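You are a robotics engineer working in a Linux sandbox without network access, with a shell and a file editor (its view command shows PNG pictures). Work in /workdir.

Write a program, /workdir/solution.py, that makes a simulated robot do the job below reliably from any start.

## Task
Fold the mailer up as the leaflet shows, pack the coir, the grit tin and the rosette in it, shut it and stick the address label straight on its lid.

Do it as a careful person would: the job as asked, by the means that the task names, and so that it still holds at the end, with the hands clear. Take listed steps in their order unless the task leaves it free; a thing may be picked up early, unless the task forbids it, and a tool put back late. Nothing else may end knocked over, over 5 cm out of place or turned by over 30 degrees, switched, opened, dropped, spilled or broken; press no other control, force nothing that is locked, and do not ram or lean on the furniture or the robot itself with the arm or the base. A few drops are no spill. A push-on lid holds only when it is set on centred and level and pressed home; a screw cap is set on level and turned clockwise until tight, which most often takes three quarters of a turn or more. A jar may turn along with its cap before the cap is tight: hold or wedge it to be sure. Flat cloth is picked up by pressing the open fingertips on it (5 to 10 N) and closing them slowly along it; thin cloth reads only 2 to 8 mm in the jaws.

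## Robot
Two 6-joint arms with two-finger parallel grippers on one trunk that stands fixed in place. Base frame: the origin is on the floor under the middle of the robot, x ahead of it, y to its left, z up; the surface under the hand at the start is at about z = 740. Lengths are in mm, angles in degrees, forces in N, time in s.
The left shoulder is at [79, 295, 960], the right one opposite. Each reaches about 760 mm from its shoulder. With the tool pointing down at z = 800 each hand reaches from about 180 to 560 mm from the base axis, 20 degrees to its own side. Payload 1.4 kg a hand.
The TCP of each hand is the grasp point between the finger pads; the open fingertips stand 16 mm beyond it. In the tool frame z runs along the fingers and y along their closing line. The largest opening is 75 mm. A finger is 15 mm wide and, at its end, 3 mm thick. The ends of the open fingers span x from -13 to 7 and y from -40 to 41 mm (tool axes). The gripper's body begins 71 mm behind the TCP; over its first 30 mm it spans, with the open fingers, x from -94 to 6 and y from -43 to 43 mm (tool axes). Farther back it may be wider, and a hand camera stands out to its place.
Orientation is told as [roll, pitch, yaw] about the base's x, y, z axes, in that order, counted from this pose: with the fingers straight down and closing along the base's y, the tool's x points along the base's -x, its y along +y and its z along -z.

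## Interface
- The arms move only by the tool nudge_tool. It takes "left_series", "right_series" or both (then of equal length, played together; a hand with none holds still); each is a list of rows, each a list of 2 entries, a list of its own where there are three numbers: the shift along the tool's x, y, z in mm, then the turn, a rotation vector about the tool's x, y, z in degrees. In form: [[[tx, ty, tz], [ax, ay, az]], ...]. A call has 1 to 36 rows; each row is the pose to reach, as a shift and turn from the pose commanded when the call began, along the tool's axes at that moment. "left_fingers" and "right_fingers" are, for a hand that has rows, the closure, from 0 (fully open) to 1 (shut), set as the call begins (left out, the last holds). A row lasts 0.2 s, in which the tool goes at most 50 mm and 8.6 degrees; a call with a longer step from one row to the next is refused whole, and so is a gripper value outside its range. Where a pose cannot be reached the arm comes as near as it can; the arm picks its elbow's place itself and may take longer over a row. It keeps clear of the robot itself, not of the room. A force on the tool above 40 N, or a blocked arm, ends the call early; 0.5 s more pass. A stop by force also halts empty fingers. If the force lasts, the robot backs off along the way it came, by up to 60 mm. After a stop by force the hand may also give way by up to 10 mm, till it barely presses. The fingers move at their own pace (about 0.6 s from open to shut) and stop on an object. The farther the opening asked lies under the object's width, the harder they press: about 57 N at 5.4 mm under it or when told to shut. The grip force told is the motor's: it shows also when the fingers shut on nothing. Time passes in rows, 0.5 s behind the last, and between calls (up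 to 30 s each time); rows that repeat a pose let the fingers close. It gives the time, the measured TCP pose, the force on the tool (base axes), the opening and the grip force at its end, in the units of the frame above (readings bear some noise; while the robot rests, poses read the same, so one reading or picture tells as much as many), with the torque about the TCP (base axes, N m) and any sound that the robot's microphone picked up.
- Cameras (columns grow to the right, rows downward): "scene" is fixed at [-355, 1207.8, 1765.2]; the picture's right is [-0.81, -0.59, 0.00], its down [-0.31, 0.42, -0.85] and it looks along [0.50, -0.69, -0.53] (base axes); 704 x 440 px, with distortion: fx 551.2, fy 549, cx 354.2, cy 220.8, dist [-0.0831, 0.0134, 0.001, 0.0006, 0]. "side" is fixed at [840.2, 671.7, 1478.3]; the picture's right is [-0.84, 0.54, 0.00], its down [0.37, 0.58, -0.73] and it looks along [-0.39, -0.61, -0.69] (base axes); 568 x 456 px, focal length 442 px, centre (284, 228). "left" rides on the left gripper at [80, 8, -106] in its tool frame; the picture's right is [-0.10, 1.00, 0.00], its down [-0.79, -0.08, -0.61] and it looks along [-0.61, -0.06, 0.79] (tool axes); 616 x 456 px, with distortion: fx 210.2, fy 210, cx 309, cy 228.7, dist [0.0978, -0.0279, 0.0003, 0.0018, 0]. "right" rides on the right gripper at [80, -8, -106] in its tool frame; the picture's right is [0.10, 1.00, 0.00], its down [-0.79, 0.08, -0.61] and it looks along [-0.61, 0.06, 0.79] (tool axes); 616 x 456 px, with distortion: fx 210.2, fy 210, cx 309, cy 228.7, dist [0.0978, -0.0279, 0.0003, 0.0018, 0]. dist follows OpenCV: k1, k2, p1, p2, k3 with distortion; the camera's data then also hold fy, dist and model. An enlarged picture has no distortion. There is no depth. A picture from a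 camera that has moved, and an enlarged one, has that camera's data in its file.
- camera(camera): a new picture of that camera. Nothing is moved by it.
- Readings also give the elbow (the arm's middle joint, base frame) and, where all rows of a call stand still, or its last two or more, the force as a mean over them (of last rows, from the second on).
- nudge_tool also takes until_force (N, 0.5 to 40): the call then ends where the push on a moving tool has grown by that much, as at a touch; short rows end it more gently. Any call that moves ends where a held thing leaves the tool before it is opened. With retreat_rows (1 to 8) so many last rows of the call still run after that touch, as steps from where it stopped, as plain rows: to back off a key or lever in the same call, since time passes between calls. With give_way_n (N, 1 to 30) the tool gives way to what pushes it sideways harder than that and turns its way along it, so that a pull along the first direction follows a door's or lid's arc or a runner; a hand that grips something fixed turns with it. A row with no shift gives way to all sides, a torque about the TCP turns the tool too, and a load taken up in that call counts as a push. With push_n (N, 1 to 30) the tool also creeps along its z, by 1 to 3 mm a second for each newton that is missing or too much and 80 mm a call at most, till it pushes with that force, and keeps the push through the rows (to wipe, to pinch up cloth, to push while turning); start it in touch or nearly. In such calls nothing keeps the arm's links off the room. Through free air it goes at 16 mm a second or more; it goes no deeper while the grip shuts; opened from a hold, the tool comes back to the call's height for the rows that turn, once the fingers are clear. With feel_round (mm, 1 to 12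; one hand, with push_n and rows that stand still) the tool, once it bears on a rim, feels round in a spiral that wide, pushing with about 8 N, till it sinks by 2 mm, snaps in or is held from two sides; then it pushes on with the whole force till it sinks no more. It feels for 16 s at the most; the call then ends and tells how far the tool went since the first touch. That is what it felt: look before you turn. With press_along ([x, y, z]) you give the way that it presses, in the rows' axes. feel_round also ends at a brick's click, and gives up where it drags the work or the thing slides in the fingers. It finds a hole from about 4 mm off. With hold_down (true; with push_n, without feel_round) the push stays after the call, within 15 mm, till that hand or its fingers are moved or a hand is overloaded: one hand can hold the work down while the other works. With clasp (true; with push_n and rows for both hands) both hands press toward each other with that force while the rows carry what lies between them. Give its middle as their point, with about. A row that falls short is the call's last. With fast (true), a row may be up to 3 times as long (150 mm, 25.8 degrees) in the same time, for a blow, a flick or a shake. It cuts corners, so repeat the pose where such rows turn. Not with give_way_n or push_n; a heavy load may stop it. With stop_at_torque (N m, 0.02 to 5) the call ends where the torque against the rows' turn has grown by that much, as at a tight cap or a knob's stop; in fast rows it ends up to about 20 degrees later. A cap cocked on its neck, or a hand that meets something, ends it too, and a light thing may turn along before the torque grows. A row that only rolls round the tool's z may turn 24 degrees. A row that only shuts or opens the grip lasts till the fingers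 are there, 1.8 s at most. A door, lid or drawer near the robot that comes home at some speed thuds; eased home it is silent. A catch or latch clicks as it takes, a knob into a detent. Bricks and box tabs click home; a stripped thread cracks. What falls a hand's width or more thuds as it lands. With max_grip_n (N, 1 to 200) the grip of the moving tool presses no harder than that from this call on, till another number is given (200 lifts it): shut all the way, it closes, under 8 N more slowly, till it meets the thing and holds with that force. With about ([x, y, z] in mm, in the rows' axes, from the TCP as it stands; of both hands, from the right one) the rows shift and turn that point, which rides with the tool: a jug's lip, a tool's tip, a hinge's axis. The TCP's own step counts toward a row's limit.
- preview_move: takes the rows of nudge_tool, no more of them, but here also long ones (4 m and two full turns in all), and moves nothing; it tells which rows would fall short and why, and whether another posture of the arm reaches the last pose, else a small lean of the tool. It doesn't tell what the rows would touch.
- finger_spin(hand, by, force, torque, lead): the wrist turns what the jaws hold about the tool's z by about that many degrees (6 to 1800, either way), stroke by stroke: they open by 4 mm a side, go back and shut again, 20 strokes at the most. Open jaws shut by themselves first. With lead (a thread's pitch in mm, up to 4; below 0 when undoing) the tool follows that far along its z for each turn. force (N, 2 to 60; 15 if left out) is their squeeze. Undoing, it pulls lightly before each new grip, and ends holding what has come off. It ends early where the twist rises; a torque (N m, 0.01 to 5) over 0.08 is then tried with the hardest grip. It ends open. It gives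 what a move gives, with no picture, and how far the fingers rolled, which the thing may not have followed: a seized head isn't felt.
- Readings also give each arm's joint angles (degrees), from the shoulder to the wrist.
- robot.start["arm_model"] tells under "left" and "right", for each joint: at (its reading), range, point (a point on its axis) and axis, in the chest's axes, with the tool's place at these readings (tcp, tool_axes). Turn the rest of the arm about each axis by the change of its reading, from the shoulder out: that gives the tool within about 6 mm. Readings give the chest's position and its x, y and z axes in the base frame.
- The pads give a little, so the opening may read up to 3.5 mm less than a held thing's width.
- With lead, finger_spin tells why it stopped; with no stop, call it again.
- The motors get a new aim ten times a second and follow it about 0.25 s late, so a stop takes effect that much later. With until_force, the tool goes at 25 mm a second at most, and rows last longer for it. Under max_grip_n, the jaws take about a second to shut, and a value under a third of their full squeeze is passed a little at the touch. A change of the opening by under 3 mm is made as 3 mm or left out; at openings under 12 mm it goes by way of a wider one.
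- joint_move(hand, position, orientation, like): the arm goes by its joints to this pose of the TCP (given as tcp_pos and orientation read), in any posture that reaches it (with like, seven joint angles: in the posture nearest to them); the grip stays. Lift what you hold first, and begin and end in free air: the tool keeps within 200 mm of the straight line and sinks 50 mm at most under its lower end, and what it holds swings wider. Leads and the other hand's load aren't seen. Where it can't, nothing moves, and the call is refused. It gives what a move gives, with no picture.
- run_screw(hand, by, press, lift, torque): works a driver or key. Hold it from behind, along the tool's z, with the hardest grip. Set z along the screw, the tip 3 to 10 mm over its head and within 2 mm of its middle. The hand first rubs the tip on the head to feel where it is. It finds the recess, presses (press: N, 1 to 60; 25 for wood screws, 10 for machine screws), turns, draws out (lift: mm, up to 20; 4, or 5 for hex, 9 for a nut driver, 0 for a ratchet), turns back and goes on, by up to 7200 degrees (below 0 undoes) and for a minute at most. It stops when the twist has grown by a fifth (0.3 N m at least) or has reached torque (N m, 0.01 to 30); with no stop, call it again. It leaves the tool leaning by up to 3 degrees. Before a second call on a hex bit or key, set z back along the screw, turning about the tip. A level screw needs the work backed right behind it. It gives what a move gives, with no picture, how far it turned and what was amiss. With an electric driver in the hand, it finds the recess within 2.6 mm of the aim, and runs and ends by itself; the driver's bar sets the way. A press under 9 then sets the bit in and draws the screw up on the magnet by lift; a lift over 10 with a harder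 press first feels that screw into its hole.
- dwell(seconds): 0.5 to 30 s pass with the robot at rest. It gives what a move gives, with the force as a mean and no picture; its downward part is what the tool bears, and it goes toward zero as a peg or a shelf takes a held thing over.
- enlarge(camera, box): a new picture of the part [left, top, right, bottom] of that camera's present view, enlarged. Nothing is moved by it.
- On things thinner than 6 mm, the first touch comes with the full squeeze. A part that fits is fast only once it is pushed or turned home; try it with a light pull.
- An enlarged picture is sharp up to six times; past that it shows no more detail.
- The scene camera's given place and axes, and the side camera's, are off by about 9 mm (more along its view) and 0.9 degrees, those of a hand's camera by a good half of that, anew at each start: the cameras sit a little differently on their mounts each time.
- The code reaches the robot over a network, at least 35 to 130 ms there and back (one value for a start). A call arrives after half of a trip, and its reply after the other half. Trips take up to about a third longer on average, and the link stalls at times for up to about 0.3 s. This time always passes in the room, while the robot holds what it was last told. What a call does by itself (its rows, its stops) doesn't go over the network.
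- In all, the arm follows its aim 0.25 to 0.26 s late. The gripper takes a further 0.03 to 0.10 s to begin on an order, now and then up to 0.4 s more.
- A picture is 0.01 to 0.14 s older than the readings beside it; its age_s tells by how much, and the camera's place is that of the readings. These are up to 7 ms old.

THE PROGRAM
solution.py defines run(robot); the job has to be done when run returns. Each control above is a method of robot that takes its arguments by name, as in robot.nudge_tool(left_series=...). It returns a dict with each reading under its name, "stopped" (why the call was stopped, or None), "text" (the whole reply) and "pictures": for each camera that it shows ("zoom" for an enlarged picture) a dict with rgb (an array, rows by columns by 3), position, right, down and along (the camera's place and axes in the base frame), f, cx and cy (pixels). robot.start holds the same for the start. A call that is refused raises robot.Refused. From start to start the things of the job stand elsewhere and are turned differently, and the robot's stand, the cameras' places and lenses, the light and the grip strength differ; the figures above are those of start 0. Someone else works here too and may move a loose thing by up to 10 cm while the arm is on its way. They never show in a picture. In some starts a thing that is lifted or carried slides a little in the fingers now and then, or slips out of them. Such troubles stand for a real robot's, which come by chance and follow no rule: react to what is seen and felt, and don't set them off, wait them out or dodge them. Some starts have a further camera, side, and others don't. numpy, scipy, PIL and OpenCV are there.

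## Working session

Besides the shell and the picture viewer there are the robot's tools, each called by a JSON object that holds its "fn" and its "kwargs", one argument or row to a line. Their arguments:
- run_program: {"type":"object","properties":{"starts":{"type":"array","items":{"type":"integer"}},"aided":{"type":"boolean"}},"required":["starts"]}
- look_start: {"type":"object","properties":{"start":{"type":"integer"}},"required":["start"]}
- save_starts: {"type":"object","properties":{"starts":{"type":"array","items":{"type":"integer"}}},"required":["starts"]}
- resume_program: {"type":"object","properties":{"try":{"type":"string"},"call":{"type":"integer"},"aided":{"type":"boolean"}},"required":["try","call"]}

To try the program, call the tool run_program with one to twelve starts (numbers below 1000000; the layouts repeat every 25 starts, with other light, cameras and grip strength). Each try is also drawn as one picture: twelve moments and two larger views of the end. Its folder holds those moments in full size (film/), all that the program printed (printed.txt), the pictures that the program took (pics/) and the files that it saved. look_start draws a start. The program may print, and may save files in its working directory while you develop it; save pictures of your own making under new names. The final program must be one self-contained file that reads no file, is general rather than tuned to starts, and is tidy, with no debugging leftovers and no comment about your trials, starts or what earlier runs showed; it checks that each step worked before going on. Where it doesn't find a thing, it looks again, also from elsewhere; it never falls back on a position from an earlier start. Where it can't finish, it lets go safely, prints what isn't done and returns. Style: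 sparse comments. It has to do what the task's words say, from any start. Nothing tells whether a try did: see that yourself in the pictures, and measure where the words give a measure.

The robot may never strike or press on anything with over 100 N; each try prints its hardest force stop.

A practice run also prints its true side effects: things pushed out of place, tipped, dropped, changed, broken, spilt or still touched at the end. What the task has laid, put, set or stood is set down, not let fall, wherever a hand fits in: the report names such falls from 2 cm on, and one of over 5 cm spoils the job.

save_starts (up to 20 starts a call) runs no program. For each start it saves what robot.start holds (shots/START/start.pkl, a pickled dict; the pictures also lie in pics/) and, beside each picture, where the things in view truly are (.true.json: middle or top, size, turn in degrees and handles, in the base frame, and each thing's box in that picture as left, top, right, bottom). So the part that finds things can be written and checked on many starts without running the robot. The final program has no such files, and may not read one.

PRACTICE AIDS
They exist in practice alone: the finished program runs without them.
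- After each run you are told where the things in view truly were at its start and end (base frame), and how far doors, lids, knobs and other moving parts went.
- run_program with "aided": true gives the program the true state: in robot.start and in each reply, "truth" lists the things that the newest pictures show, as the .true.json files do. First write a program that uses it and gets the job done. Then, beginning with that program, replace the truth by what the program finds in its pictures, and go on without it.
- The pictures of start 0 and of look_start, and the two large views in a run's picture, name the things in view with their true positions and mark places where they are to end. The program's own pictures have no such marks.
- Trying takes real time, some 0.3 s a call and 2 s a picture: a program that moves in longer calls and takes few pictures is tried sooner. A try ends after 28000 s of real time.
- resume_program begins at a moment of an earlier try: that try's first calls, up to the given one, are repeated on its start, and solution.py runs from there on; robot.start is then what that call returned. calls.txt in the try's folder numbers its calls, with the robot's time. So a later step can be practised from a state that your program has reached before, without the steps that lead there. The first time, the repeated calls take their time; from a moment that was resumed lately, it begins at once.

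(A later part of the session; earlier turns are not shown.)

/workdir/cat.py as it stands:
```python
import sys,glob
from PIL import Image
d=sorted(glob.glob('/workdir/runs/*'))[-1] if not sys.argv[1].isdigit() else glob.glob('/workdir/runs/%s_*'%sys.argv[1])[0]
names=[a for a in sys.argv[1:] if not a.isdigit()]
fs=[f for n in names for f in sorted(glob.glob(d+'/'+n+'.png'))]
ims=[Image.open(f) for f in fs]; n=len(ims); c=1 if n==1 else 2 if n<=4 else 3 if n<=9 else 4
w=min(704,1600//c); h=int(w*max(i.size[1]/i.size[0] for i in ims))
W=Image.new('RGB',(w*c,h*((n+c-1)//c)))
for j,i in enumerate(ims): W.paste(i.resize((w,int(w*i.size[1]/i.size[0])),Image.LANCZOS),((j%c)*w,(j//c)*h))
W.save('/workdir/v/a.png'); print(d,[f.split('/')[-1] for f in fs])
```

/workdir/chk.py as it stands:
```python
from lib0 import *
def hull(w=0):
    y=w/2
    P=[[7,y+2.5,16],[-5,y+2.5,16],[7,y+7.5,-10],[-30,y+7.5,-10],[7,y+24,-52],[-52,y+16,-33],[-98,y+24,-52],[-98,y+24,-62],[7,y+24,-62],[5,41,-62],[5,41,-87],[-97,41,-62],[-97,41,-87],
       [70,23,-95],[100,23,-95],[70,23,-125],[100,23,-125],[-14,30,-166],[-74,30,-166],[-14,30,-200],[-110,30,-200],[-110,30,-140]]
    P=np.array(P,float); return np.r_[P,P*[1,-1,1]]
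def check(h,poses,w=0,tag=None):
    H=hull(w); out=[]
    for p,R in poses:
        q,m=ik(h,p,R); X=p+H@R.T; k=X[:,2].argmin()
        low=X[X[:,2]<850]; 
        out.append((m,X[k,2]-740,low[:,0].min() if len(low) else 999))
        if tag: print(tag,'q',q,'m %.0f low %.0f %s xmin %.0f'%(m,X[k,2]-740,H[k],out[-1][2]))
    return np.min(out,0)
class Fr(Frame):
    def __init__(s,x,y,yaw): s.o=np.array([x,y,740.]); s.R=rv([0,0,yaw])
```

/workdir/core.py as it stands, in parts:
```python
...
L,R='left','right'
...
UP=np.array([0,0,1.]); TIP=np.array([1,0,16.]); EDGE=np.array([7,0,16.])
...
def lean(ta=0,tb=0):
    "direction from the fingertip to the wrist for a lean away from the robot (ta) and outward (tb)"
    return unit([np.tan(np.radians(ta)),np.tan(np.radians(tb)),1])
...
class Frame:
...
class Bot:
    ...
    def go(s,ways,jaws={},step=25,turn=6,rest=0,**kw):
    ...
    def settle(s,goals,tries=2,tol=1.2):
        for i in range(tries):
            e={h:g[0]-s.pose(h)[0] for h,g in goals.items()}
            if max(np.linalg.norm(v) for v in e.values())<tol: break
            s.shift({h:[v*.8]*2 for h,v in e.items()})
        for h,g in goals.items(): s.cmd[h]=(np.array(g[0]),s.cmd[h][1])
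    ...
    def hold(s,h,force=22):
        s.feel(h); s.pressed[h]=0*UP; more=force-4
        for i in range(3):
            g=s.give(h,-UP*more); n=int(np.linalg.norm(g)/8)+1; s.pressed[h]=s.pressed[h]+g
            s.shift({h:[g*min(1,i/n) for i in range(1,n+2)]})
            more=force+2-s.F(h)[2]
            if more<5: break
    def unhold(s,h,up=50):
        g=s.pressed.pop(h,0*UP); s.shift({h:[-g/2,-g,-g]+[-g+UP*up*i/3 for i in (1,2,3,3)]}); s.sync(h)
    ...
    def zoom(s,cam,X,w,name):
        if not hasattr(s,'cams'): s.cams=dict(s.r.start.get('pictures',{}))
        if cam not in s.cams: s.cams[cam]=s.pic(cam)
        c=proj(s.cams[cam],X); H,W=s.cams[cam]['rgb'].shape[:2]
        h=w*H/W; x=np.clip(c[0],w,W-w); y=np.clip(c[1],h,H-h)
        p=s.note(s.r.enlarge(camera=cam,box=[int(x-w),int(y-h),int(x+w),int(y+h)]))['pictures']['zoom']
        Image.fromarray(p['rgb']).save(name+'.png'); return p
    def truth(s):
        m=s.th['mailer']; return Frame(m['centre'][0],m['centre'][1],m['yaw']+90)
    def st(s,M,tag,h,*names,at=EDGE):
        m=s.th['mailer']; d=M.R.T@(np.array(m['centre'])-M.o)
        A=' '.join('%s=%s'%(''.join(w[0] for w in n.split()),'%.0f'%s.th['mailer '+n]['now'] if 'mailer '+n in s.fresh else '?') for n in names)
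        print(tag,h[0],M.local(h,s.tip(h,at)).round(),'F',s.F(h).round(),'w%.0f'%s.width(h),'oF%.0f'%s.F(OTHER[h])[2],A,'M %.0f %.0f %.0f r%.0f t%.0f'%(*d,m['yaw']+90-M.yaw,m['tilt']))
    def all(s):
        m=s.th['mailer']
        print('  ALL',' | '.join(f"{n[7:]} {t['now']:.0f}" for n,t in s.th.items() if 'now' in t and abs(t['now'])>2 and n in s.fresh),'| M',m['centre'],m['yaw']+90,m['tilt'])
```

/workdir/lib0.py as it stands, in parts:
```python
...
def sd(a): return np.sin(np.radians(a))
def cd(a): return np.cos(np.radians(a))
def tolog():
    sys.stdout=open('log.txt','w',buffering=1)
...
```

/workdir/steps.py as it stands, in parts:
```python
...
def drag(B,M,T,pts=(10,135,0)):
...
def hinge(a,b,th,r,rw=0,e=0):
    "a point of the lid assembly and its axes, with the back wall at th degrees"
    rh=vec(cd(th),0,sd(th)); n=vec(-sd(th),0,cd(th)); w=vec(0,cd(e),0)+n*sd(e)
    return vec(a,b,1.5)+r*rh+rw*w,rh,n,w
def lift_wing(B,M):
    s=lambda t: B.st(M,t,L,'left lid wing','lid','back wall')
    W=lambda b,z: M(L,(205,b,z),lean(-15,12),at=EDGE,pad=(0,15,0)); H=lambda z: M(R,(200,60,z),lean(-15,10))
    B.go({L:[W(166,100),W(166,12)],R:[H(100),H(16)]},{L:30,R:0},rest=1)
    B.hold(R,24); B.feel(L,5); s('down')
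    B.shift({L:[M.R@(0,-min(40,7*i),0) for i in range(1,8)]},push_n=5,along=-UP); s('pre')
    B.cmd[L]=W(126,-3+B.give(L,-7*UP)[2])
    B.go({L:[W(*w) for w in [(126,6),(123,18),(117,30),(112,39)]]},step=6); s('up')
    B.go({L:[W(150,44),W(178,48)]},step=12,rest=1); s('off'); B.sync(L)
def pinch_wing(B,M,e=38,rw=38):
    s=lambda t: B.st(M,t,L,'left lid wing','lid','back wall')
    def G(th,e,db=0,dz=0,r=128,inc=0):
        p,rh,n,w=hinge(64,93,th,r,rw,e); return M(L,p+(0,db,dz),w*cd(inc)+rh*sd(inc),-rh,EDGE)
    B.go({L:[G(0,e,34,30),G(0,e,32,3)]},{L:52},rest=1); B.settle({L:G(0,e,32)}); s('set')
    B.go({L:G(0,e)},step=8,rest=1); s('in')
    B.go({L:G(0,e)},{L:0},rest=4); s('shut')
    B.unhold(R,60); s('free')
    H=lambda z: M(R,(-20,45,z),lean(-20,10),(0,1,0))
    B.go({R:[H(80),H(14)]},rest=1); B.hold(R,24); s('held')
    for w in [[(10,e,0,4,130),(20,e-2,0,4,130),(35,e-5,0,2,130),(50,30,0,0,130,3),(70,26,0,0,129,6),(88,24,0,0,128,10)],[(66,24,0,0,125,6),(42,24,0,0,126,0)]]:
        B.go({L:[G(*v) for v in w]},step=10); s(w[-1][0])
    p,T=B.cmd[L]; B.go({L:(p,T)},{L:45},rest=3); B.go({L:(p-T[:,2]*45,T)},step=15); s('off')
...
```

{"fn": "run_program", "kwargs": {
  "starts": [15],
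  "aided": true
}}

```text
start 15: the program ran to its end; ended at 93 s after 47 calls; force stops 0; side effects: none; picture: runs/040_start15/film.png
truly, at the start (base frame, mm): mailer middle [368.0, 19.0, 741.0], turned -91.0 degrees; coir middle [482.0, 425.0, 760.0], turned -83.0 degrees; mailer inside top [372.0, 19.0, 743.0], turned -91.0 degrees; grit tin middle [398.0, 415.0, 760.0], turned -83.0 degrees; rosette middle [315.0, 407.0, 766.0], turned -83.0 degrees; address label middle [375.0, -320.0, 815.0], turned -100.0 degrees; mailer right front ear middle [269.0, -109.0, 741.0], turned to -0.0 degrees (shut 90.0, open 0.0); mailer front wall middle [269.0, 20.0, 741.0], turned to 0.0 degrees (shut 90.0, open 0.0); mailer right outer wall middle [366.0, -119.0, 741.0], turned to 0.0 degrees (shut 90.0, open 0.0); mailer right wall top middle [365.0, -157.0, 741.0], turned to 0.0 degrees (shut 90.0, open 0.0); mailer right inner wall middle [365.0, -194.0, 741.0], turned to 0.0 degrees (shut 90.0, open 0.0); mailer left front ear middle [272.0, 149.0, 741.0], turned to -0.0 degrees (shut 90.0, open 0.0); mailer right back ear middle [463.0, -111.0, 741.0], turned to 0.0 degrees (shut 90.0, open 0.0); mailer back wall middle [466.0, 18.0, 741.0], turned to -0.0 degrees (shut 90.0, open 0.0); mailer left outer wall middle [369.0, 157.0, 741.0], turned to 0.0 degrees (shut 90.0, open 0.0); goods board middle [398.0, 415.0, 744.0], turned -83.0 degrees
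truly, at the end (base frame, mm): mailer middle [264.0, 7.0, 742.0], turned -68.0 degrees; coir middle [482.0, 425.0, 760.0], turned -83.0 degrees; mailer inside top [268.0, 8.0, 743.0], turned -68.0 degrees; grit tin middle [398.0, 415.0, 760.0], turned -83.0 degrees; rosette middle [315.0, 407.0, 766.0], turned -83.0 degrees; address label middle [375.0, -320.0, 815.0], turned -100.0 degrees; mailer left lid wing middle [353.0, 168.0, 848.0], turned to 23.1 degrees (shut 90.0, open 0.0); mailer right inner wall middle [344.0, -191.0, 742.0], turned to -0.0 degrees (shut 90.0, open 0.0); mailer tuck flap middle [460.0, 86.0, 911.0], turned to -0.2 degrees (shut 90.0, open 0.0); mailer right wall top middle [330.0, -156.0, 742.0], turned to 0.3 degrees (shut 90.0, open 0.0); mailer right front ear middle [222.0, -149.0, 742.0], turned to 0.9 degrees (shut 90.0, open 0.0); mailer right outer wall middle [316.0, -121.0, 742.0], turned to 0.0 degrees (shut 90.0, open 0.0); mailer lid middle [403.0, 63.0, 841.0], turned to 0.1 degrees (shut 90.0, open 0.0); label feeder middle [412.0, -327.0, 777.0], turned -100.0 degrees; mailer right back ear middle [392.0, -80.0, 767.0], turned to 0.1 degrees (shut 90.0, open 0.0); mailer left back ear middle [295.0, 158.0, 767.0], turned to 0.0 degrees (shut 90.0, open 0.0)
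truly, parts that move: mailer right front ear turns from 90 (shut) to 0 (open) degrees: -0 at the start, -0 to 1.1 on the way, 0.9 at the end; mailer front wall turns from 90 (shut) to 0 (open) degrees: 0 at the start, 0 to 0.1 on the way, 0.1 at the end; mailer right outer wall turns from 90 (shut) to 0 (open) degrees: 0 at the start, 0 to 1.4 on the way, 0 at the end; mailer right wall top turns from 90 (shut) to 0 (open) degrees: 0 at the start, 0 to 0.4 on the way, 0.3 at the end; mailer right inner wall turns from 90 (shut) to 0 (open) degrees: 0 at the start, 0 to 0 on the way, -0 at the end; mailer left front ear turns from 90 (shut) to 0 (open) degrees: -0 at the start, -0 to -0 on the way, 0 at the end; mailer right back ear turns from 90 (shut) to 0 (open) degrees: 0 at the start, 0 to 0.1 on the way, 0.1 at the end; mailer back wall turns from 90 (shut) to 0 (open) degrees: -0 at the start, -0.1 to 118.3 on the way, 61.3 at the end
```

```bash
cd /workdir; ./lg | tail -n +15; python3 cat.py 's[0-9]*'
```

```text
shut l [191. 123.  26.] F [-3.  1.  1.] w2 oF26 llw=37 l=0 bw=-0 M 0 0 2 r0 t0
free l [191. 122.  26.] F [-4.  0.  1.] w2 oF-4 llw=37 l=0 bw=-0 M -1 -0 2 r0 t0
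held l [192. 121.  27.] F [-2.  1.  2.] w2 oF25 llw=36 l=1 bw=0 M -1 -0 1 r-1 t0
88 l [ 54. 131. 122.] F [ 5. -1. -6.] w2 oF27 llw=25 l=? bw=87 M -3 1 3 r0 t1
42 l [147. 129.  93.] F [-6.  1.  2.] w2 oF24 llw=24 l=6 bw=40 M -1 1 1 r0 t0
off l [139. 171. 105.] F [-1. -1. -4.] w46 oF23 llw=18 l=? bw=34 M -1 1 1 r0 t0
pre l [167. 187.  43.] F [-9. -2.  2.] w0 oF24 llw=18 lbe=0 l=? bw=34 M -1 1 1 r0 t0
in l [166. 101.  27.] F [-7.  0.  2.] w0 oF22 llw=20 lbe=0 l=0 bw=34 M -1 1 1 r0 t0
up l [144.  92.  34.] F [ 0.  3. -2.] w0 oF23 llw=39 lbe=0 l=0 bw=31 M -1 1 1 r0 t0
up l [123.  87.  40.] F [10.  5.  0.] w0 oF24 llw=49 lbe=0 l=-2 bw=36 M -1 1 1 r0 t0
up l [104.  81.  46.] F [ 6.  6. -1.] w0 oF20 llw=48 lbe=0 l=-0 bw=53 M -1 -0 1 r-1 t0
up l [87. 78. 52.] F [ 7.  1. -2.] w0 oF23 llw=26 lbe=0 l=1 bw=69 M -1 -0 1 r-1 t0
up l [71. 79. 55.] F [ 8.  1. -2.] w0 oF23 llw=24 lbe=0 l=1 bw=83 M -1 -0 1 r-1 t0
105 l [57. 77. 56.] F [ 8.  1. -4.] w0 oF24 llw=24 lbe=0 l=1 bw=98 M -1 -0 1 r-1 t0
120 l [43. 75. 52.] F [ 8.  0. -2.] w0 oF22 llw=24 lbe=0 l=1 bw=113 M -1 -0 1 r-1 t0
134 l [39. 74. 47.] F [8. 1. 1.] w0 oF23 llw=24 lbe=0 l=-7 bw=118 M -1 -0 1 r-1 t0
free l [27. 77. 44.] F [ 2.  1. -0.] w0 oF-4 llw=24 lbe=0 l=-0 bw=71 M -46 -9 1 r21 t0
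away l [27. 77. 44.] F [ 2.  0. -0.] w0 oF-4 llw=24 lbe=0 l=-0 bw=69 M -49 -11 1 r23 t0
150 l [11. 78. 31.] F [ 5.  1. -4.] w0 oF-2 llw=24 lbe=0 l=0 bw=67 M -59 -14 1 r27 t0
160 l [ 9. 78. 24.] F [1. 1. 3.] w0 oF-3 llw=24 lbe=0 l=0 bw=66 M -61 -15 1 r28 t0
170 l [ 6. 78. 14.] F [0. 1. 3.] w0 oF-2 llw=24 lbe=0 l=0 bw=64 M -62 -16 1 r28 t0
180 l [ 4. 78.  4.] F [-0.  1.  4.] w0 oF-2 llw=24 lbe=0 l=0 bw=61 M -63 -17 1 r29 t0
back l [141. 188. 117.] F [ 2. -0. -4.] w0 oF-2 llw=23 lbe=0 l=0 bw=? M -56 -13 2 r23 t0
  ALL left lid wing 23 | M [264.0, 7.0, 742.0] 22.0 0
47 92.5 s nudge_tool
/workdir/runs/040_start15 ['s1.png', 's2.png', 's3.png', 's4.png']
```

```bash
cd /workdir; cat > t1.py <<'EOF'
from chk import check
from steps import *
def G(M,th,e,inc,r=128,rw=38):
    p,rh,n,w=hinge(64,93,th,r,rw,e); return M(L,p,w*cd(inc)+rh*sd(inc),-rh,EDGE)
for x,y,yaw in [(315,0,0),(315,80,0),(315,-60,0),(315,0,8),(315,80,8),(315,0,-6),(315,80,-6),(330,20,0)]:
    print(x,y,yaw,[check('left',[G(Frame(x,y,yaw),*w)],3)[:2].round().tolist() for w in [(0,33,0),(70,22,8),(88,18,18),(100,14,26),(115,10,35),(115,0,35),(115,15,40)]])
EOF
python3 t1.py
```

```text
315 0 0 [[21.0, 19.0], [23.0, 63.0], [26.0, 76.0], [21.0, 82.0], [9.0, 83.0], [19.0, 96.0], [8.0, 88.0]]
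315 80 0 [[11.0, 19.0], [14.0, 63.0], [17.0, 76.0], [22.0, 82.0], [15.0, 83.0], [13.0, 96.0], [10.0, 88.0]]
315 -60 0 [[24.0, 19.0], [32.0, 63.0], [27.0, 76.0], [22.0, 82.0], [13.0, 83.0], [20.0, 96.0], [13.0, 88.0]]
315 0 8 [[32.0, 19.0], [25.0, 63.0], [17.0, 76.0], [12.0, 82.0], [2.0, 83.0], [10.0, 96.0], [2.0, 88.0]]
315 80 8 [[31.0, 19.0], [16.0, 63.0], [20.0, 76.0], [19.0, 82.0], [5.0, 83.0], [15.0, 96.0], [2.0, 88.0]]
315 0 -6 [[3.0, 19.0], [19.0, 63.0], [22.0, 76.0], [28.0, 82.0], [16.0, 83.0], [27.0, 96.0], [13.0, 88.0]]
315 80 -6 [[-5.0, 19.0], [13.0, 63.0], [17.0, 76.0], [21.0, 82.0], [19.0, 83.0], [2.0, 96.0], [17.0, 88.0]]
330 20 0 [[12.0, 19.0], [20.0, 63.0], [23.0, 76.0], [26.0, 82.0], [13.0, 83.0], [23.0, 96.0], [10.0, 88.0]]
```

```bash
cd /workdir; cat > t1.py <<'EOF'
from chk import check
from steps import *
def G(M,th,e,inc,r=128,rw=38):
    p,rh,n,w=hinge(64,93,th,r,rw,e); return M(L,p,w*cd(inc)+rh*sd(inc),-rh,EDGE)
W=[(52,20,10),(90,15,25),(115,0,38),(135,-5,45),(150,-10,48),(160,-10,50),(160,-20,50),(160,0,55),(168,-15,55)]
for x,y,yaw in [(370,0,0),(370,80,0),(370,-60,0),(370,0,8),(370,80,8),(370,0,-6),(370,80,-6),(400,20,0)]:
    print(x,y,yaw,' '.join('%3.0f/%2.0f/%3.0f'%tuple(check('left',[G(Frame(x,y,yaw),*w)],3)) for w in W))
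check('left',[G(Frame(380,20,0),*w) for w in W],3,'c')
EOF
python3 t1.py
```

```text
370 0 0  21/66/402  30/92/359  31/103/361   8/92/280  -3/68/179 -49/42/124 -26/54/127 -58/29/ 74 -56/14/ 68
370 80 0  18/66/402  24/92/359  20/103/361   8/92/280  -8/68/179 -72/42/124 -51/54/127 -164/29/ 74 -161/14/ 68
370 -60 0  25/66/402  37/92/359  33/103/361  14/92/280   6/68/179 -23/42/124  -3/54/127 -31/29/ 74 -30/14/ 68
370 0 8  24/66/365  35/92/319  22/103/323   4/92/255  -4/68/163 -41/42/105 -17/54/108 -44/29/ 55 -40/14/ 48
370 80 8  19/66/365  26/92/319  25/103/323  -0/92/255 -46/68/163 -161/42/105 -79/54/108 -161/29/ 55 -161/14/ 48
370 0 -6  19/66/430  27/92/389  34/103/390  13/92/300  -0/68/194 -44/42/140 -20/54/144 -58/29/ 92 -59/14/ 86
370 80 -6  18/66/430  23/92/389   9/103/390   8/92/300  -1/68/194 -40/42/140 -13/54/144 -70/29/ 92 -71/14/ 86
400 20 0  20/66/432  28/92/389  38/103/391  14/92/310   1/68/209 -40/42/154 -17/54/157 -54/29/104 -54/14/ 98
c q [ -1.1  45.9  87.4  24.6  21.8 -28.3] m 20 low 66 [100.  23. -95.] xmin 412
c q [  2.   17.6 124.4   6.   29.9 -54.2] m 28 low 92 [100.  23. -95.] xmin 369
c q [  7.9   3.8 141.1   1.9  41.8 -79.3] m 34 low 103 [100. -23. -95.] xmin 371
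c q [ 17.   -1.6 165.8 -34.   57.3 -81.6] m 9 low 92 [ 7. -4. 16.] xmin 290
c q [ 26.   29.1 178.5 -87.4  70.4 -86.4] m -3 low 68 [ 7. -4. 16.] xmin 189
c q [  33.8   76.   175.9 -140.1   81.5  -87.5] m -52 low 42 [  5. -41. -62.] xmin 134
c q [  34.    56.1  178.6 -116.4   82.   -96. ] m -28 low 54 [-5. -4. 16.] xmin 137
c q [  42.    85.5  171.5 -150.7   95.1  -76.7] m -63 low 29 [  5. -41. -62.] xmin 84
c q [  45.    89.2  168.9 -149.5   98.8  -92.4] m -61 low 14 [-97. -41. -62.] xmin 78
```

```bash
cd /workdir; python3 - <<'EOF'
s=open('steps.py').read()
i=s.index("def pinch_wing")
s=s[:i]+'''def wing_pose(M,wall,lid,e,inc=0,rw=38,d=(0,0,0),r=59):
    p,rh,n,w=hinge(64+69*cd(wall),93,lid,r,rw,e)
    return M(L,p+UP*69*sd(wall)+d,w*cd(inc)+rh*sd(inc),-rh,EDGE)
def pinch_wing(B,M,e=35):
    s=lambda t: B.st(M,t,L,'left lid wing','lid','back wall')
    G=lambda *a,**k: wing_pose(M,*a,**k)
    B.go({L:[G(0,0,e,d=(0,34,30)),G(0,0,e,d=(0,32,3))]},{L:46},rest=1); B.settle({L:G(0,0,e,d=(0,32,0))}); s('set')
    B.go({L:G(0,0,e)},step=8,rest=1); s('in')
    B.go({L:G(0,0,e)},{L:0},rest=4); s('shut')
    B.unhold(R,60); s('free')
    H=lambda z: M(R,(-35,35,z),lean(-20,10),(0,1,0))
    B.go({R:[H(80),H(14)]},rest=1); B.hold(R,24); s('held')
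def carry(B,M):
    s=lambda t: B.st(M,t,L,'left lid wing','lid','back wall')
    G=lambda *a,**k: wing_pose(M,*a,**k)
    for w in [[(12,12,33),(25,25,30),(45,45,26,3),(70,70,20,10),(90,88,15,20)],[(115,98,12,26)],[(135,103,10,30)],[(150,106,10,32)],[(165,108,10,34)],[(178,110,10,34)]]:
        B.go({L:[G(*v) for v in w]},step=10,rest=1); s(w[-1])
    B.zoom('scene',M.o+(40,0,60),130,'s1')
    B.go({L:[G(*v) for v in [(165,108,10,34),(150,106,10,32),(135,103,10,30),(110,95,12,26),(82,80,15,20)]]},step=10,rest=1); s('back')
    p,T=B.cmd[L]; B.go({L:(p,T)},{L:45},rest=3); B.go({L:(p-T[:,2]*45,T)},step=15); s('off')
    B.zoom('scene',M.o+(40,0,60),130,'s2')
'''
s=s.replace("[(126,6),(123,18),(117,30),(112,39)]","[(126,6),(123,18),(118,29),(115,35)]")
open('steps.py','w').write(s)
EOF
cat > solution.py <<'EOF'
import sys; sys.path.insert(0,'/workdir')
from steps import *
def run(robot):
    tolog(); B=Bot(robot)
    drag(B,B.truth(),Frame(320,20,2)); M=B.truth(); B.all()
    lift_wing(B,M); pinch_wing(B,M); carry(B,M); B.all()
EOF
```

```text
(no output)
```

{"fn": "run_program", "kwargs": {
  "starts": [15],
  "aided": true
}}

```text
start 15: the program ran to its end; ended at 70 s after 32 calls; force stops 0; side effects: parcel is still touched; picture: runs/041_start15/film.png
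truly, at the start (base frame, mm): mailer middle [368.0, 19.0, 741.0], turned -91.0 degrees; coir middle [482.0, 425.0, 760.0], turned -83.0 degrees; mailer inside top [372.0, 19.0, 743.0], turned -91.0 degrees; grit tin middle [398.0, 415.0, 760.0], turned -83.0 degrees; rosette middle [315.0, 407.0, 766.0], turned -83.0 degrees; address label middle [375.0, -320.0, 815.0], turned -100.0 degrees; mailer right front ear middle [269.0, -109.0, 741.0], turned to -0.0 degrees (shut 90.0, open 0.0); mailer front wall middle [269.0, 20.0, 741.0], turned to 0.0 degrees (shut 90.0, open 0.0); mailer right outer wall middle [366.0, -119.0, 741.0], turned to 0.0 degrees (shut 90.0, open 0.0); mailer right wall top middle [365.0, -157.0, 741.0], turned to 0.0 degrees (shut 90.0, open 0.0); mailer right inner wall middle [365.0, -194.0, 741.0], turned to 0.0 degrees (shut 90.0, open 0.0); mailer left front ear middle [272.0, 149.0, 741.0], turned to -0.0 degrees (shut 90.0, open 0.0); mailer right back ear middle [463.0, -111.0, 741.0], turned to 0.0 degrees (shut 90.0, open 0.0); mailer back wall middle [466.0, 18.0, 741.0], turned to -0.0 degrees (shut 90.0, open 0.0); mailer left outer wall middle [369.0, 157.0, 741.0], turned to 0.0 degrees (shut 90.0, open 0.0); goods board middle [398.0, 415.0, 744.0], turned -83.0 degrees
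truly, at the end (base frame, mm): mailer middle [324.0, 15.0, 741.0], turned -87.0 degrees; coir middle [482.0, 425.0, 760.0], turned -83.0 degrees; mailer inside top [328.0, 16.0, 743.0], turned -87.0 degrees; grit tin middle [398.0, 415.0, 760.0], turned -83.0 degrees; rosette middle [315.0, 407.0, 766.0], turned -83.0 degrees; address label middle [375.0, -320.0, 815.0], turned -100.0 degrees; mailer front wall middle [226.0, 11.0, 742.0], turned to 0.3 degrees (shut 90.0, open 0.0); mailer right outer wall middle [331.0, -123.0, 742.0], turned to 0.2 degrees (shut 90.0, open 0.0); mailer left lid wing middle [444.0, 138.0, 859.0], turned to 15.8 degrees (shut 90.0, open 0.0); mailer right front ear middle [233.0, -118.0, 742.0], turned to 1.2 degrees (shut 90.0, open 0.0); mailer back wall middle [406.0, 19.0, 771.0], turned to 59.0 degrees (shut 90.0, open 0.0); mailer right wall top middle [333.0, -160.0, 742.0], turned to 0.5 degrees (shut 90.0, open 0.0); mailer right back ear middle [412.0, -109.0, 770.0], turned to -1.3 degrees (shut 90.0, open 0.0); mailer left back ear middle [399.0, 148.0, 770.0], turned to 0.0 degrees (shut 90.0, open 0.0); mailer right inner wall middle [334.0, -198.0, 742.0], turned to -0.0 degrees (shut 90.0, open 0.0); mailer left wall top middle [316.0, 191.0, 742.0], turned to 0.5 degrees (shut 90.0, open 0.0)
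truly, parts that move: mailer right front ear turns from 90 (shut) to 0 (open) degrees: -0 at the start, -0 to 2.2 on the way, 1.2 at the end; mailer front wall turns from 90 (shut) to 0 (open) degrees: 0 at the start, 0 to 0.3 on the way, 0.3 at the end; mailer right outer wall turns from 90 (shut) to 0 (open) degrees: 0 at the start, 0 to 2.3 on the way, 0.2 at the end; mailer right wall top turns from 90 (shut) to 0 (open) degrees: 0 at the start, 0 to 0.5 on the way, 0.5 at the end; mailer right inner wall turns from 90 (shut) to 0 (open) degrees: 0 at the start, 0 to 0 on the way, -0 at the end; mailer left front ear turns from 90 (shut) to 0 (open) degrees: -0 at the start, -0 to -0 on the way, 0 at the end; mailer right back ear turns from 90 (shut) to 0 (open) degrees: 0 at the start, -2.4 to 0.1 on the way, -1.3 at the end; mailer back wall turns from 90 (shut) to 0 (open) degrees: -0 at the start, -0.1 to 121.2 on the way, 59 at the end
```

```bash
cd /workdir; ./lg | tail -n +8; python3 cat.py 's[0-9]*'
```

```text
pre l [200. 132.  -1.] F [-8. 11.  8.] w30 oF25 llw=-0 l=0 bw=-0 M 0 0 2 r0 t0
up l [200. 121.  35.] F [-0.  7. -2.] w30 oF25 llw=35 l=0 bw=-0 M 0 0 2 r0 t0
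off l [201. 166.  50.] F [ 7. -1. -2.] w30 oF24 llw=12 l=0 bw=-0 M 0 0 2 r0 t0
set l [193. 156.  24.] F [-9. -2.  2.] w46 oF25 llw=12 l=0 bw=-0 M 0 0 2 r0 t0
in l [191. 126.  21.] F [11.  5. -1.] w46 oF25 llw=12 l=0 bw=-0 M 0 0 2 r0 t0
shut l [192. 124.  25.] F [ 7.  3. -0.] w2 oF25 llw=34 l=0 bw=-0 M 0 0 2 r0 t0
free l [191. 122.  25.] F [ 7.  3. -0.] w2 oF-2 llw=33 l=0 bw=-0 M -1 -1 2 r-1 t0
held l [191. 122.  25.] F [ 4.  1. -0.] w2 oF24 llw=33 l=0 bw=0 M -2 -1 1 r-1 t0
(90, 88, 15, 20) l [ 57. 132. 127.] F [ 1. -1. -6.] w2 oF27 llw=16 l=? bw=87 M -2 0 5 r0 t2
(115, 98, 12, 26) l [ 27. 135. 120.] F [ 7.  4. -5.] w2 oF27 llw=14 l=? bw=103 M -2 0 5 r0 t2
(135, 103, 10, 30) l [ 12. 136. 111.] F [ 4. 10.  1.] w2 oF26 llw=14 l=? bw=111 M -2 -1 5 r-1 t2
(150, 106, 10, 32) l [  2. 137.  98.] F [3. 9. 3.] w2 oF22 llw=14 l=-3 bw=118 M -0 -4 2 r-1 t1
(165, 108, 10, 34) l [ -1. 134.  90.] F [-0. 12. 10.] w2 oF19 llw=15 l=-3 bw=121 M 1 -9 1 r-2 t0
(178, 110, 10, 34) l [  4. 131.  85.] F [-1.  8.  8.] w2 oF18 llw=18 l=7 bw=116 M 3 -11 1 r-3 t0
back l [ 74. 139. 118.] F [-7. -1. -1.] w2 oF19 llw=14 l=7 bw=76 M -1 -4 1 r2 t0
off l [ 70. 174. 143.] F [-3. -1. -1.] w45 oF19 llw=16 l=? bw=59 M -1 -4 1 r2 t0
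  ALL back wall 59 | left lid wing 16 | M [324.0, 15.0, 741.0] 3.0 0
32 69.7 s enlarge
/workdir/runs/041_start15 ['s1.png', 's2.png']
```

```bash
cd /workdir; python3 - <<'EOF'
s=open('steps.py').read()
i=s.index("def carry")
s=s[:i]+'''def carry(B,M,ahead=65):
    s=lambda t: B.st(M,t,L,'left lid wing','lid','back wall')
    G=lambda th,e,inc=0,**k: wing_pose(M,th,th,e,inc,**k)
    B.go({L:[G(*v) for v in [(12,33),(25,30),(45,26,3),(70,20,10),(90,15,22),(106,8,32)]]},step=10,rest=1); s(106)
    B.go({L:[G(*v) for v in [(80,12,28),(52,16,20)]]},step=15,rest=1); s('rest')
    B.unhold(R,60); s('free')
    M=Frame(*(M.o+M.R@(ahead,0,0))[:2],M.yaw)
    H=lambda z: M(R,(0,213,z))
    B.go({L:G(52,16,20),R:[H(90)]},{R:40},step=15); s('moved')
    B.go({R:H(14)},rest=1); B.hold(R,24); s('held')
    for w in [[(70,14,24),(90,12,28),(115,0,38)],[(135,-5,45)],[(145,-10,48)],[(152,-14,48)]]:
        B.go({L:[G(*v) for v in w]},step=10,rest=1); s(w[-1])
    B.zoom('scene',M.o+(40,0,60),130,'s1')
    for i in range(2):
        B.go({L:[G(135,-5,45),G(115,0,40),G(135,-5,45),G(152,-14,48)]},step=15,rest=1); s('again')
    B.go({L:[G(*v) for v in [(135,-5,45),(115,0,40),(95,8,35),(76,14,30)]]},step=15,rest=1); s('back')
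    p,T=B.cmd[L]; B.go({L:(p,T)},{L:45},rest=3); B.go({L:(p-T[:,2]*45,T)},step=15); s('off')
    B.unhold(R,60); s('free')
    B.zoom('scene',M.o+(40,0,60),130,'s2')
'''
open('steps.py','w').write(s)
EOF
cat runs/041_start15/calls.txt | sed -n 18,24p
cat > solution.py <<'EOF'
import sys; sys.path.insert(0,'/workdir')
from steps import *
def run(robot):
    tolog(); B=Bot(robot)
    drag(B,B.truth(),Frame(320,20,2)); M=B.truth(); B.all()
    lift_wing(B,M); pinch_wing(B,M); carry(B,M); B.all()
EOF
```

```text
18 41.1 s nudge_tool
19 45.7 s nudge_tool
20 47.9 s nudge_tool
21 49.6 s nudge_tool
22 54.9 s nudge_tool
23 56.5 s nudge_tool
24 58.0 s nudge_tool
```

{"fn": "run_program", "kwargs": {
  "starts": [15],
  "aided": true
}}

```text
start 15: the program ran to its end; ended at 95 s after 41 calls; force stops 0; side effects: none; picture: runs/042_start15/film.png
truly, at the start (base frame, mm): mailer middle [368.0, 19.0, 741.0], turned -91.0 degrees; coir middle [482.0, 425.0, 760.0], turned -83.0 degrees; mailer inside top [372.0, 19.0, 743.0], turned -91.0 degrees; grit tin middle [398.0, 415.0, 760.0], turned -83.0 degrees; rosette middle [315.0, 407.0, 766.0], turned -83.0 degrees; address label middle [375.0, -320.0, 815.0], turned -100.0 degrees; mailer right front ear middle [269.0, -109.0, 741.0], turned to -0.0 degrees (shut 90.0, open 0.0); mailer front wall middle [269.0, 20.0, 741.0], turned to 0.0 degrees (shut 90.0, open 0.0); mailer right outer wall middle [366.0, -119.0, 741.0], turned to 0.0 degrees (shut 90.0, open 0.0); mailer right wall top middle [365.0, -157.0, 741.0], turned to 0.0 degrees (shut 90.0, open 0.0); mailer right inner wall middle [365.0, -194.0, 741.0], turned to 0.0 degrees (shut 90.0, open 0.0); mailer left front ear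 middle [272.0, 149.0, 741.0], turned to -0.0 degrees (shut 90.0, open 0.0); mailer right back ear middle [463.0, -111.0, 741.0], turned to 0.0 degrees (shut 90.0, open 0.0); mailer back wall middle [466.0, 18.0, 741.0], turned to -0.0 degrees (shut 90.0, open 0.0); mailer left outer wall middle [369.0, 157.0, 741.0], turned to 0.0 degrees (shut 90.0, open 0.0); goods board middle [398.0, 415.0, 744.0], turned -83.0 degrees
truly, at the end (base frame, mm): mailer middle [390.0, 7.0, 741.0], turned -88.0 degrees; coir middle [482.0, 425.0, 760.0], turned -83.0 degrees; mailer inside top [394.0, 8.0, 743.0], turned -88.0 degrees; grit tin middle [398.0, 415.0, 760.0], turned -83.0 degrees; rosette middle [315.0, 407.0, 766.0], turned -83.0 degrees; address label middle [375.0, -320.0, 815.0], turned -100.0 degrees; mailer left lid wing middle [485.0, 128.0, 869.0], turned to 2.2 degrees (shut 90.0, open 0.0); mailer right inner wall middle [396.0, -206.0, 741.0], turned to 0.1 degrees (shut 90.0, open 0.0); mailer right wall top middle [395.0, -168.0, 742.0], turned to -0.1 degrees (shut 90.0, open 0.0); mailer right outer wall middle [394.0, -130.0, 742.0], turned to 0.0 degrees (shut 90.0, open 0.0); mailer right back ear middle [467.0, -119.0, 773.0], turned to -1.2 degrees (shut 90.0, open 0.0); mailer left back ear middle [460.0, 138.0, 773.0], turned to -1.2 degrees (shut 90.0, open 0.0); label feeder middle [412.0, -327.0, 777.0], turned -100.0 degrees; mailer right lid wing middle [493.0, -107.0, 869.0], turned to 0.3 degrees (shut 90.0, open 0.0); mailer right front ear middle [297.0, -124.0, 742.0], turned to 1.3 degrees (shut 90.0, open 0.0); mailer left wall top middle [385.0, 183.0, 742.0], turned to 0.6 degrees (shut 90.0, open 0.0)
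truly, parts that move: mailer right front ear turns from 90 (shut) to 0 (open) degrees: -0 at the start, -0 to 2.4 on the way, 1.3 at the end; mailer front wall turns from 90 (shut) to 0 (open) degrees: 0 at the start, 0 to 0.1 on the way, 0.1 at the end; mailer right outer wall turns from 90 (shut) to 0 (open) degrees: 0 at the start, -0.3 to 7.5 on the way, 0 at the end; mailer right wall top turns from 90 (shut) to 0 (open) degrees: 0 at the start, -0.8 to 2.4 on the way, -0.1 at the end; mailer right inner wall turns from 90 (shut) to 0 (open) degrees: 0 at the start, 0 to 0.9 on the way, 0.1 at the end; mailer left front ear turns from 90 (shut) to 0 (open) degrees: -0 at the start, -0 to 1.1 on the way, 1.1 at the end; mailer right back ear turns from 90 (shut) to 0 (open) degrees: 0 at the start, -9.8 to 0.1 on the way, -1.2 at the end; mailer back wall turns from 90 (shut) to 0 (open) degrees: -0 at the start, -0.1 to 103.3 on the way, 51.5 at the end
```

```bash
cd /workdir; ./lg | tail -n +15; python3 cat.py 's[0-9]*'
```

```text
held l [191. 122.  25.] F [ 4.  1. -0.] w2 oF24 llw=33 l=0 bw=0 M -2 -1 1 r-1 t0
106 l [ 26. 136. 119.] F [ 8.  5. -6.] w2 oF28 llw=12 l=? bw=103 M -1 -1 6 r-1 t3
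rest l [135. 132. 104.] F [-6. -4.  2.] w2 oF20 llw=17 l=7 bw=50 M 3 -3 1 r-2 t0
free l [134. 132. 105.] F [-7. -1.  1.] w2 oF-5 llw=16 l=4 bw=52 M 5 -5 2 r-1 t0
moved l [135. 131. 107.] F [-11.  -3.  -0.] w2 oF0 llw=16 l=2 bw=? M 8 -6 2 r-1 t0
held l [135. 131. 107.] F [-8. -2.  0.] w2 oF24 llw=16 l=2 bw=? M 8 -6 2 r-1 t0
(115, 0, 38) l [ 13. 125. 127.] F [3. 7. 4.] w2 oF23 llw=4 l=? bw=? M 4 -7 15 r0 t6
(135, -5, 45) l [-20. 128. 102.] F [-2.  8.  7.] w2 oF23 llw=3 l=? bw=? M 4 -7 15 r0 t8
(145, -10, 48) l [-29. 132.  89.] F [2. 5. 5.] w2 oF23 llw=-1 l=? bw=? M 1 -7 13 r1 t6
  SHORT left hand out of reach, approached as far as the arm can: row 2 (row 2: joint 3 at its end (1 is at the shoulder); short by 8.0 mm and 4.0 degrees)
(152, -14, 48) l [-33. 135.  80.] F [0. 8. 6.] w2 oF22 llw=-6 l=? bw=? M -1 -7 9 r1 t4
  SHORT left hand out of reach, approached as far as the arm can: row 15 (row 15: joint 3 at its end (1 is at the shoulder); short by 6.0 mm and 3.0 degrees)
again l [-39. 134.  71.] F [ 0. 11.  8.] w2 oF21 llw=-12 l=? bw=? M -7 -12 1 r3 t0
  SHORT left hand out of reach, approached as far as the arm can: row 15 (row 15: joint 3 at its end (1 is at the shoulder); short by 6.0 mm and 3.0 degrees)
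again l [-40. 131.  71.] F [-2. 13.  8.] w2 oF22 llw=-12 l=? bw=? M -6 -15 1 r3 t0
back l [ 86. 128. 117.] F [-7.  6.  6.] w2 oF22 llw=12 l=10 bw=? M -0 -14 1 r1 t0
off l [ 81. 154. 142.] F [-0. -0. -2.] w44 oF22 llw=2 l=? bw=? M -0 -14 1 r1 t0
free l [ 79. 154. 143.] F [ 0. -0. -3.] w44 oF-3 llw=2 l=? bw=? M -0 -13 1 r1 t0
  ALL left lid wing 2 | M [390.0, 7.0, 741.0] 2.0 0
41 95.4 s enlarge
/workdir/runs/042_start15 ['s1.png', 's2.png']
```

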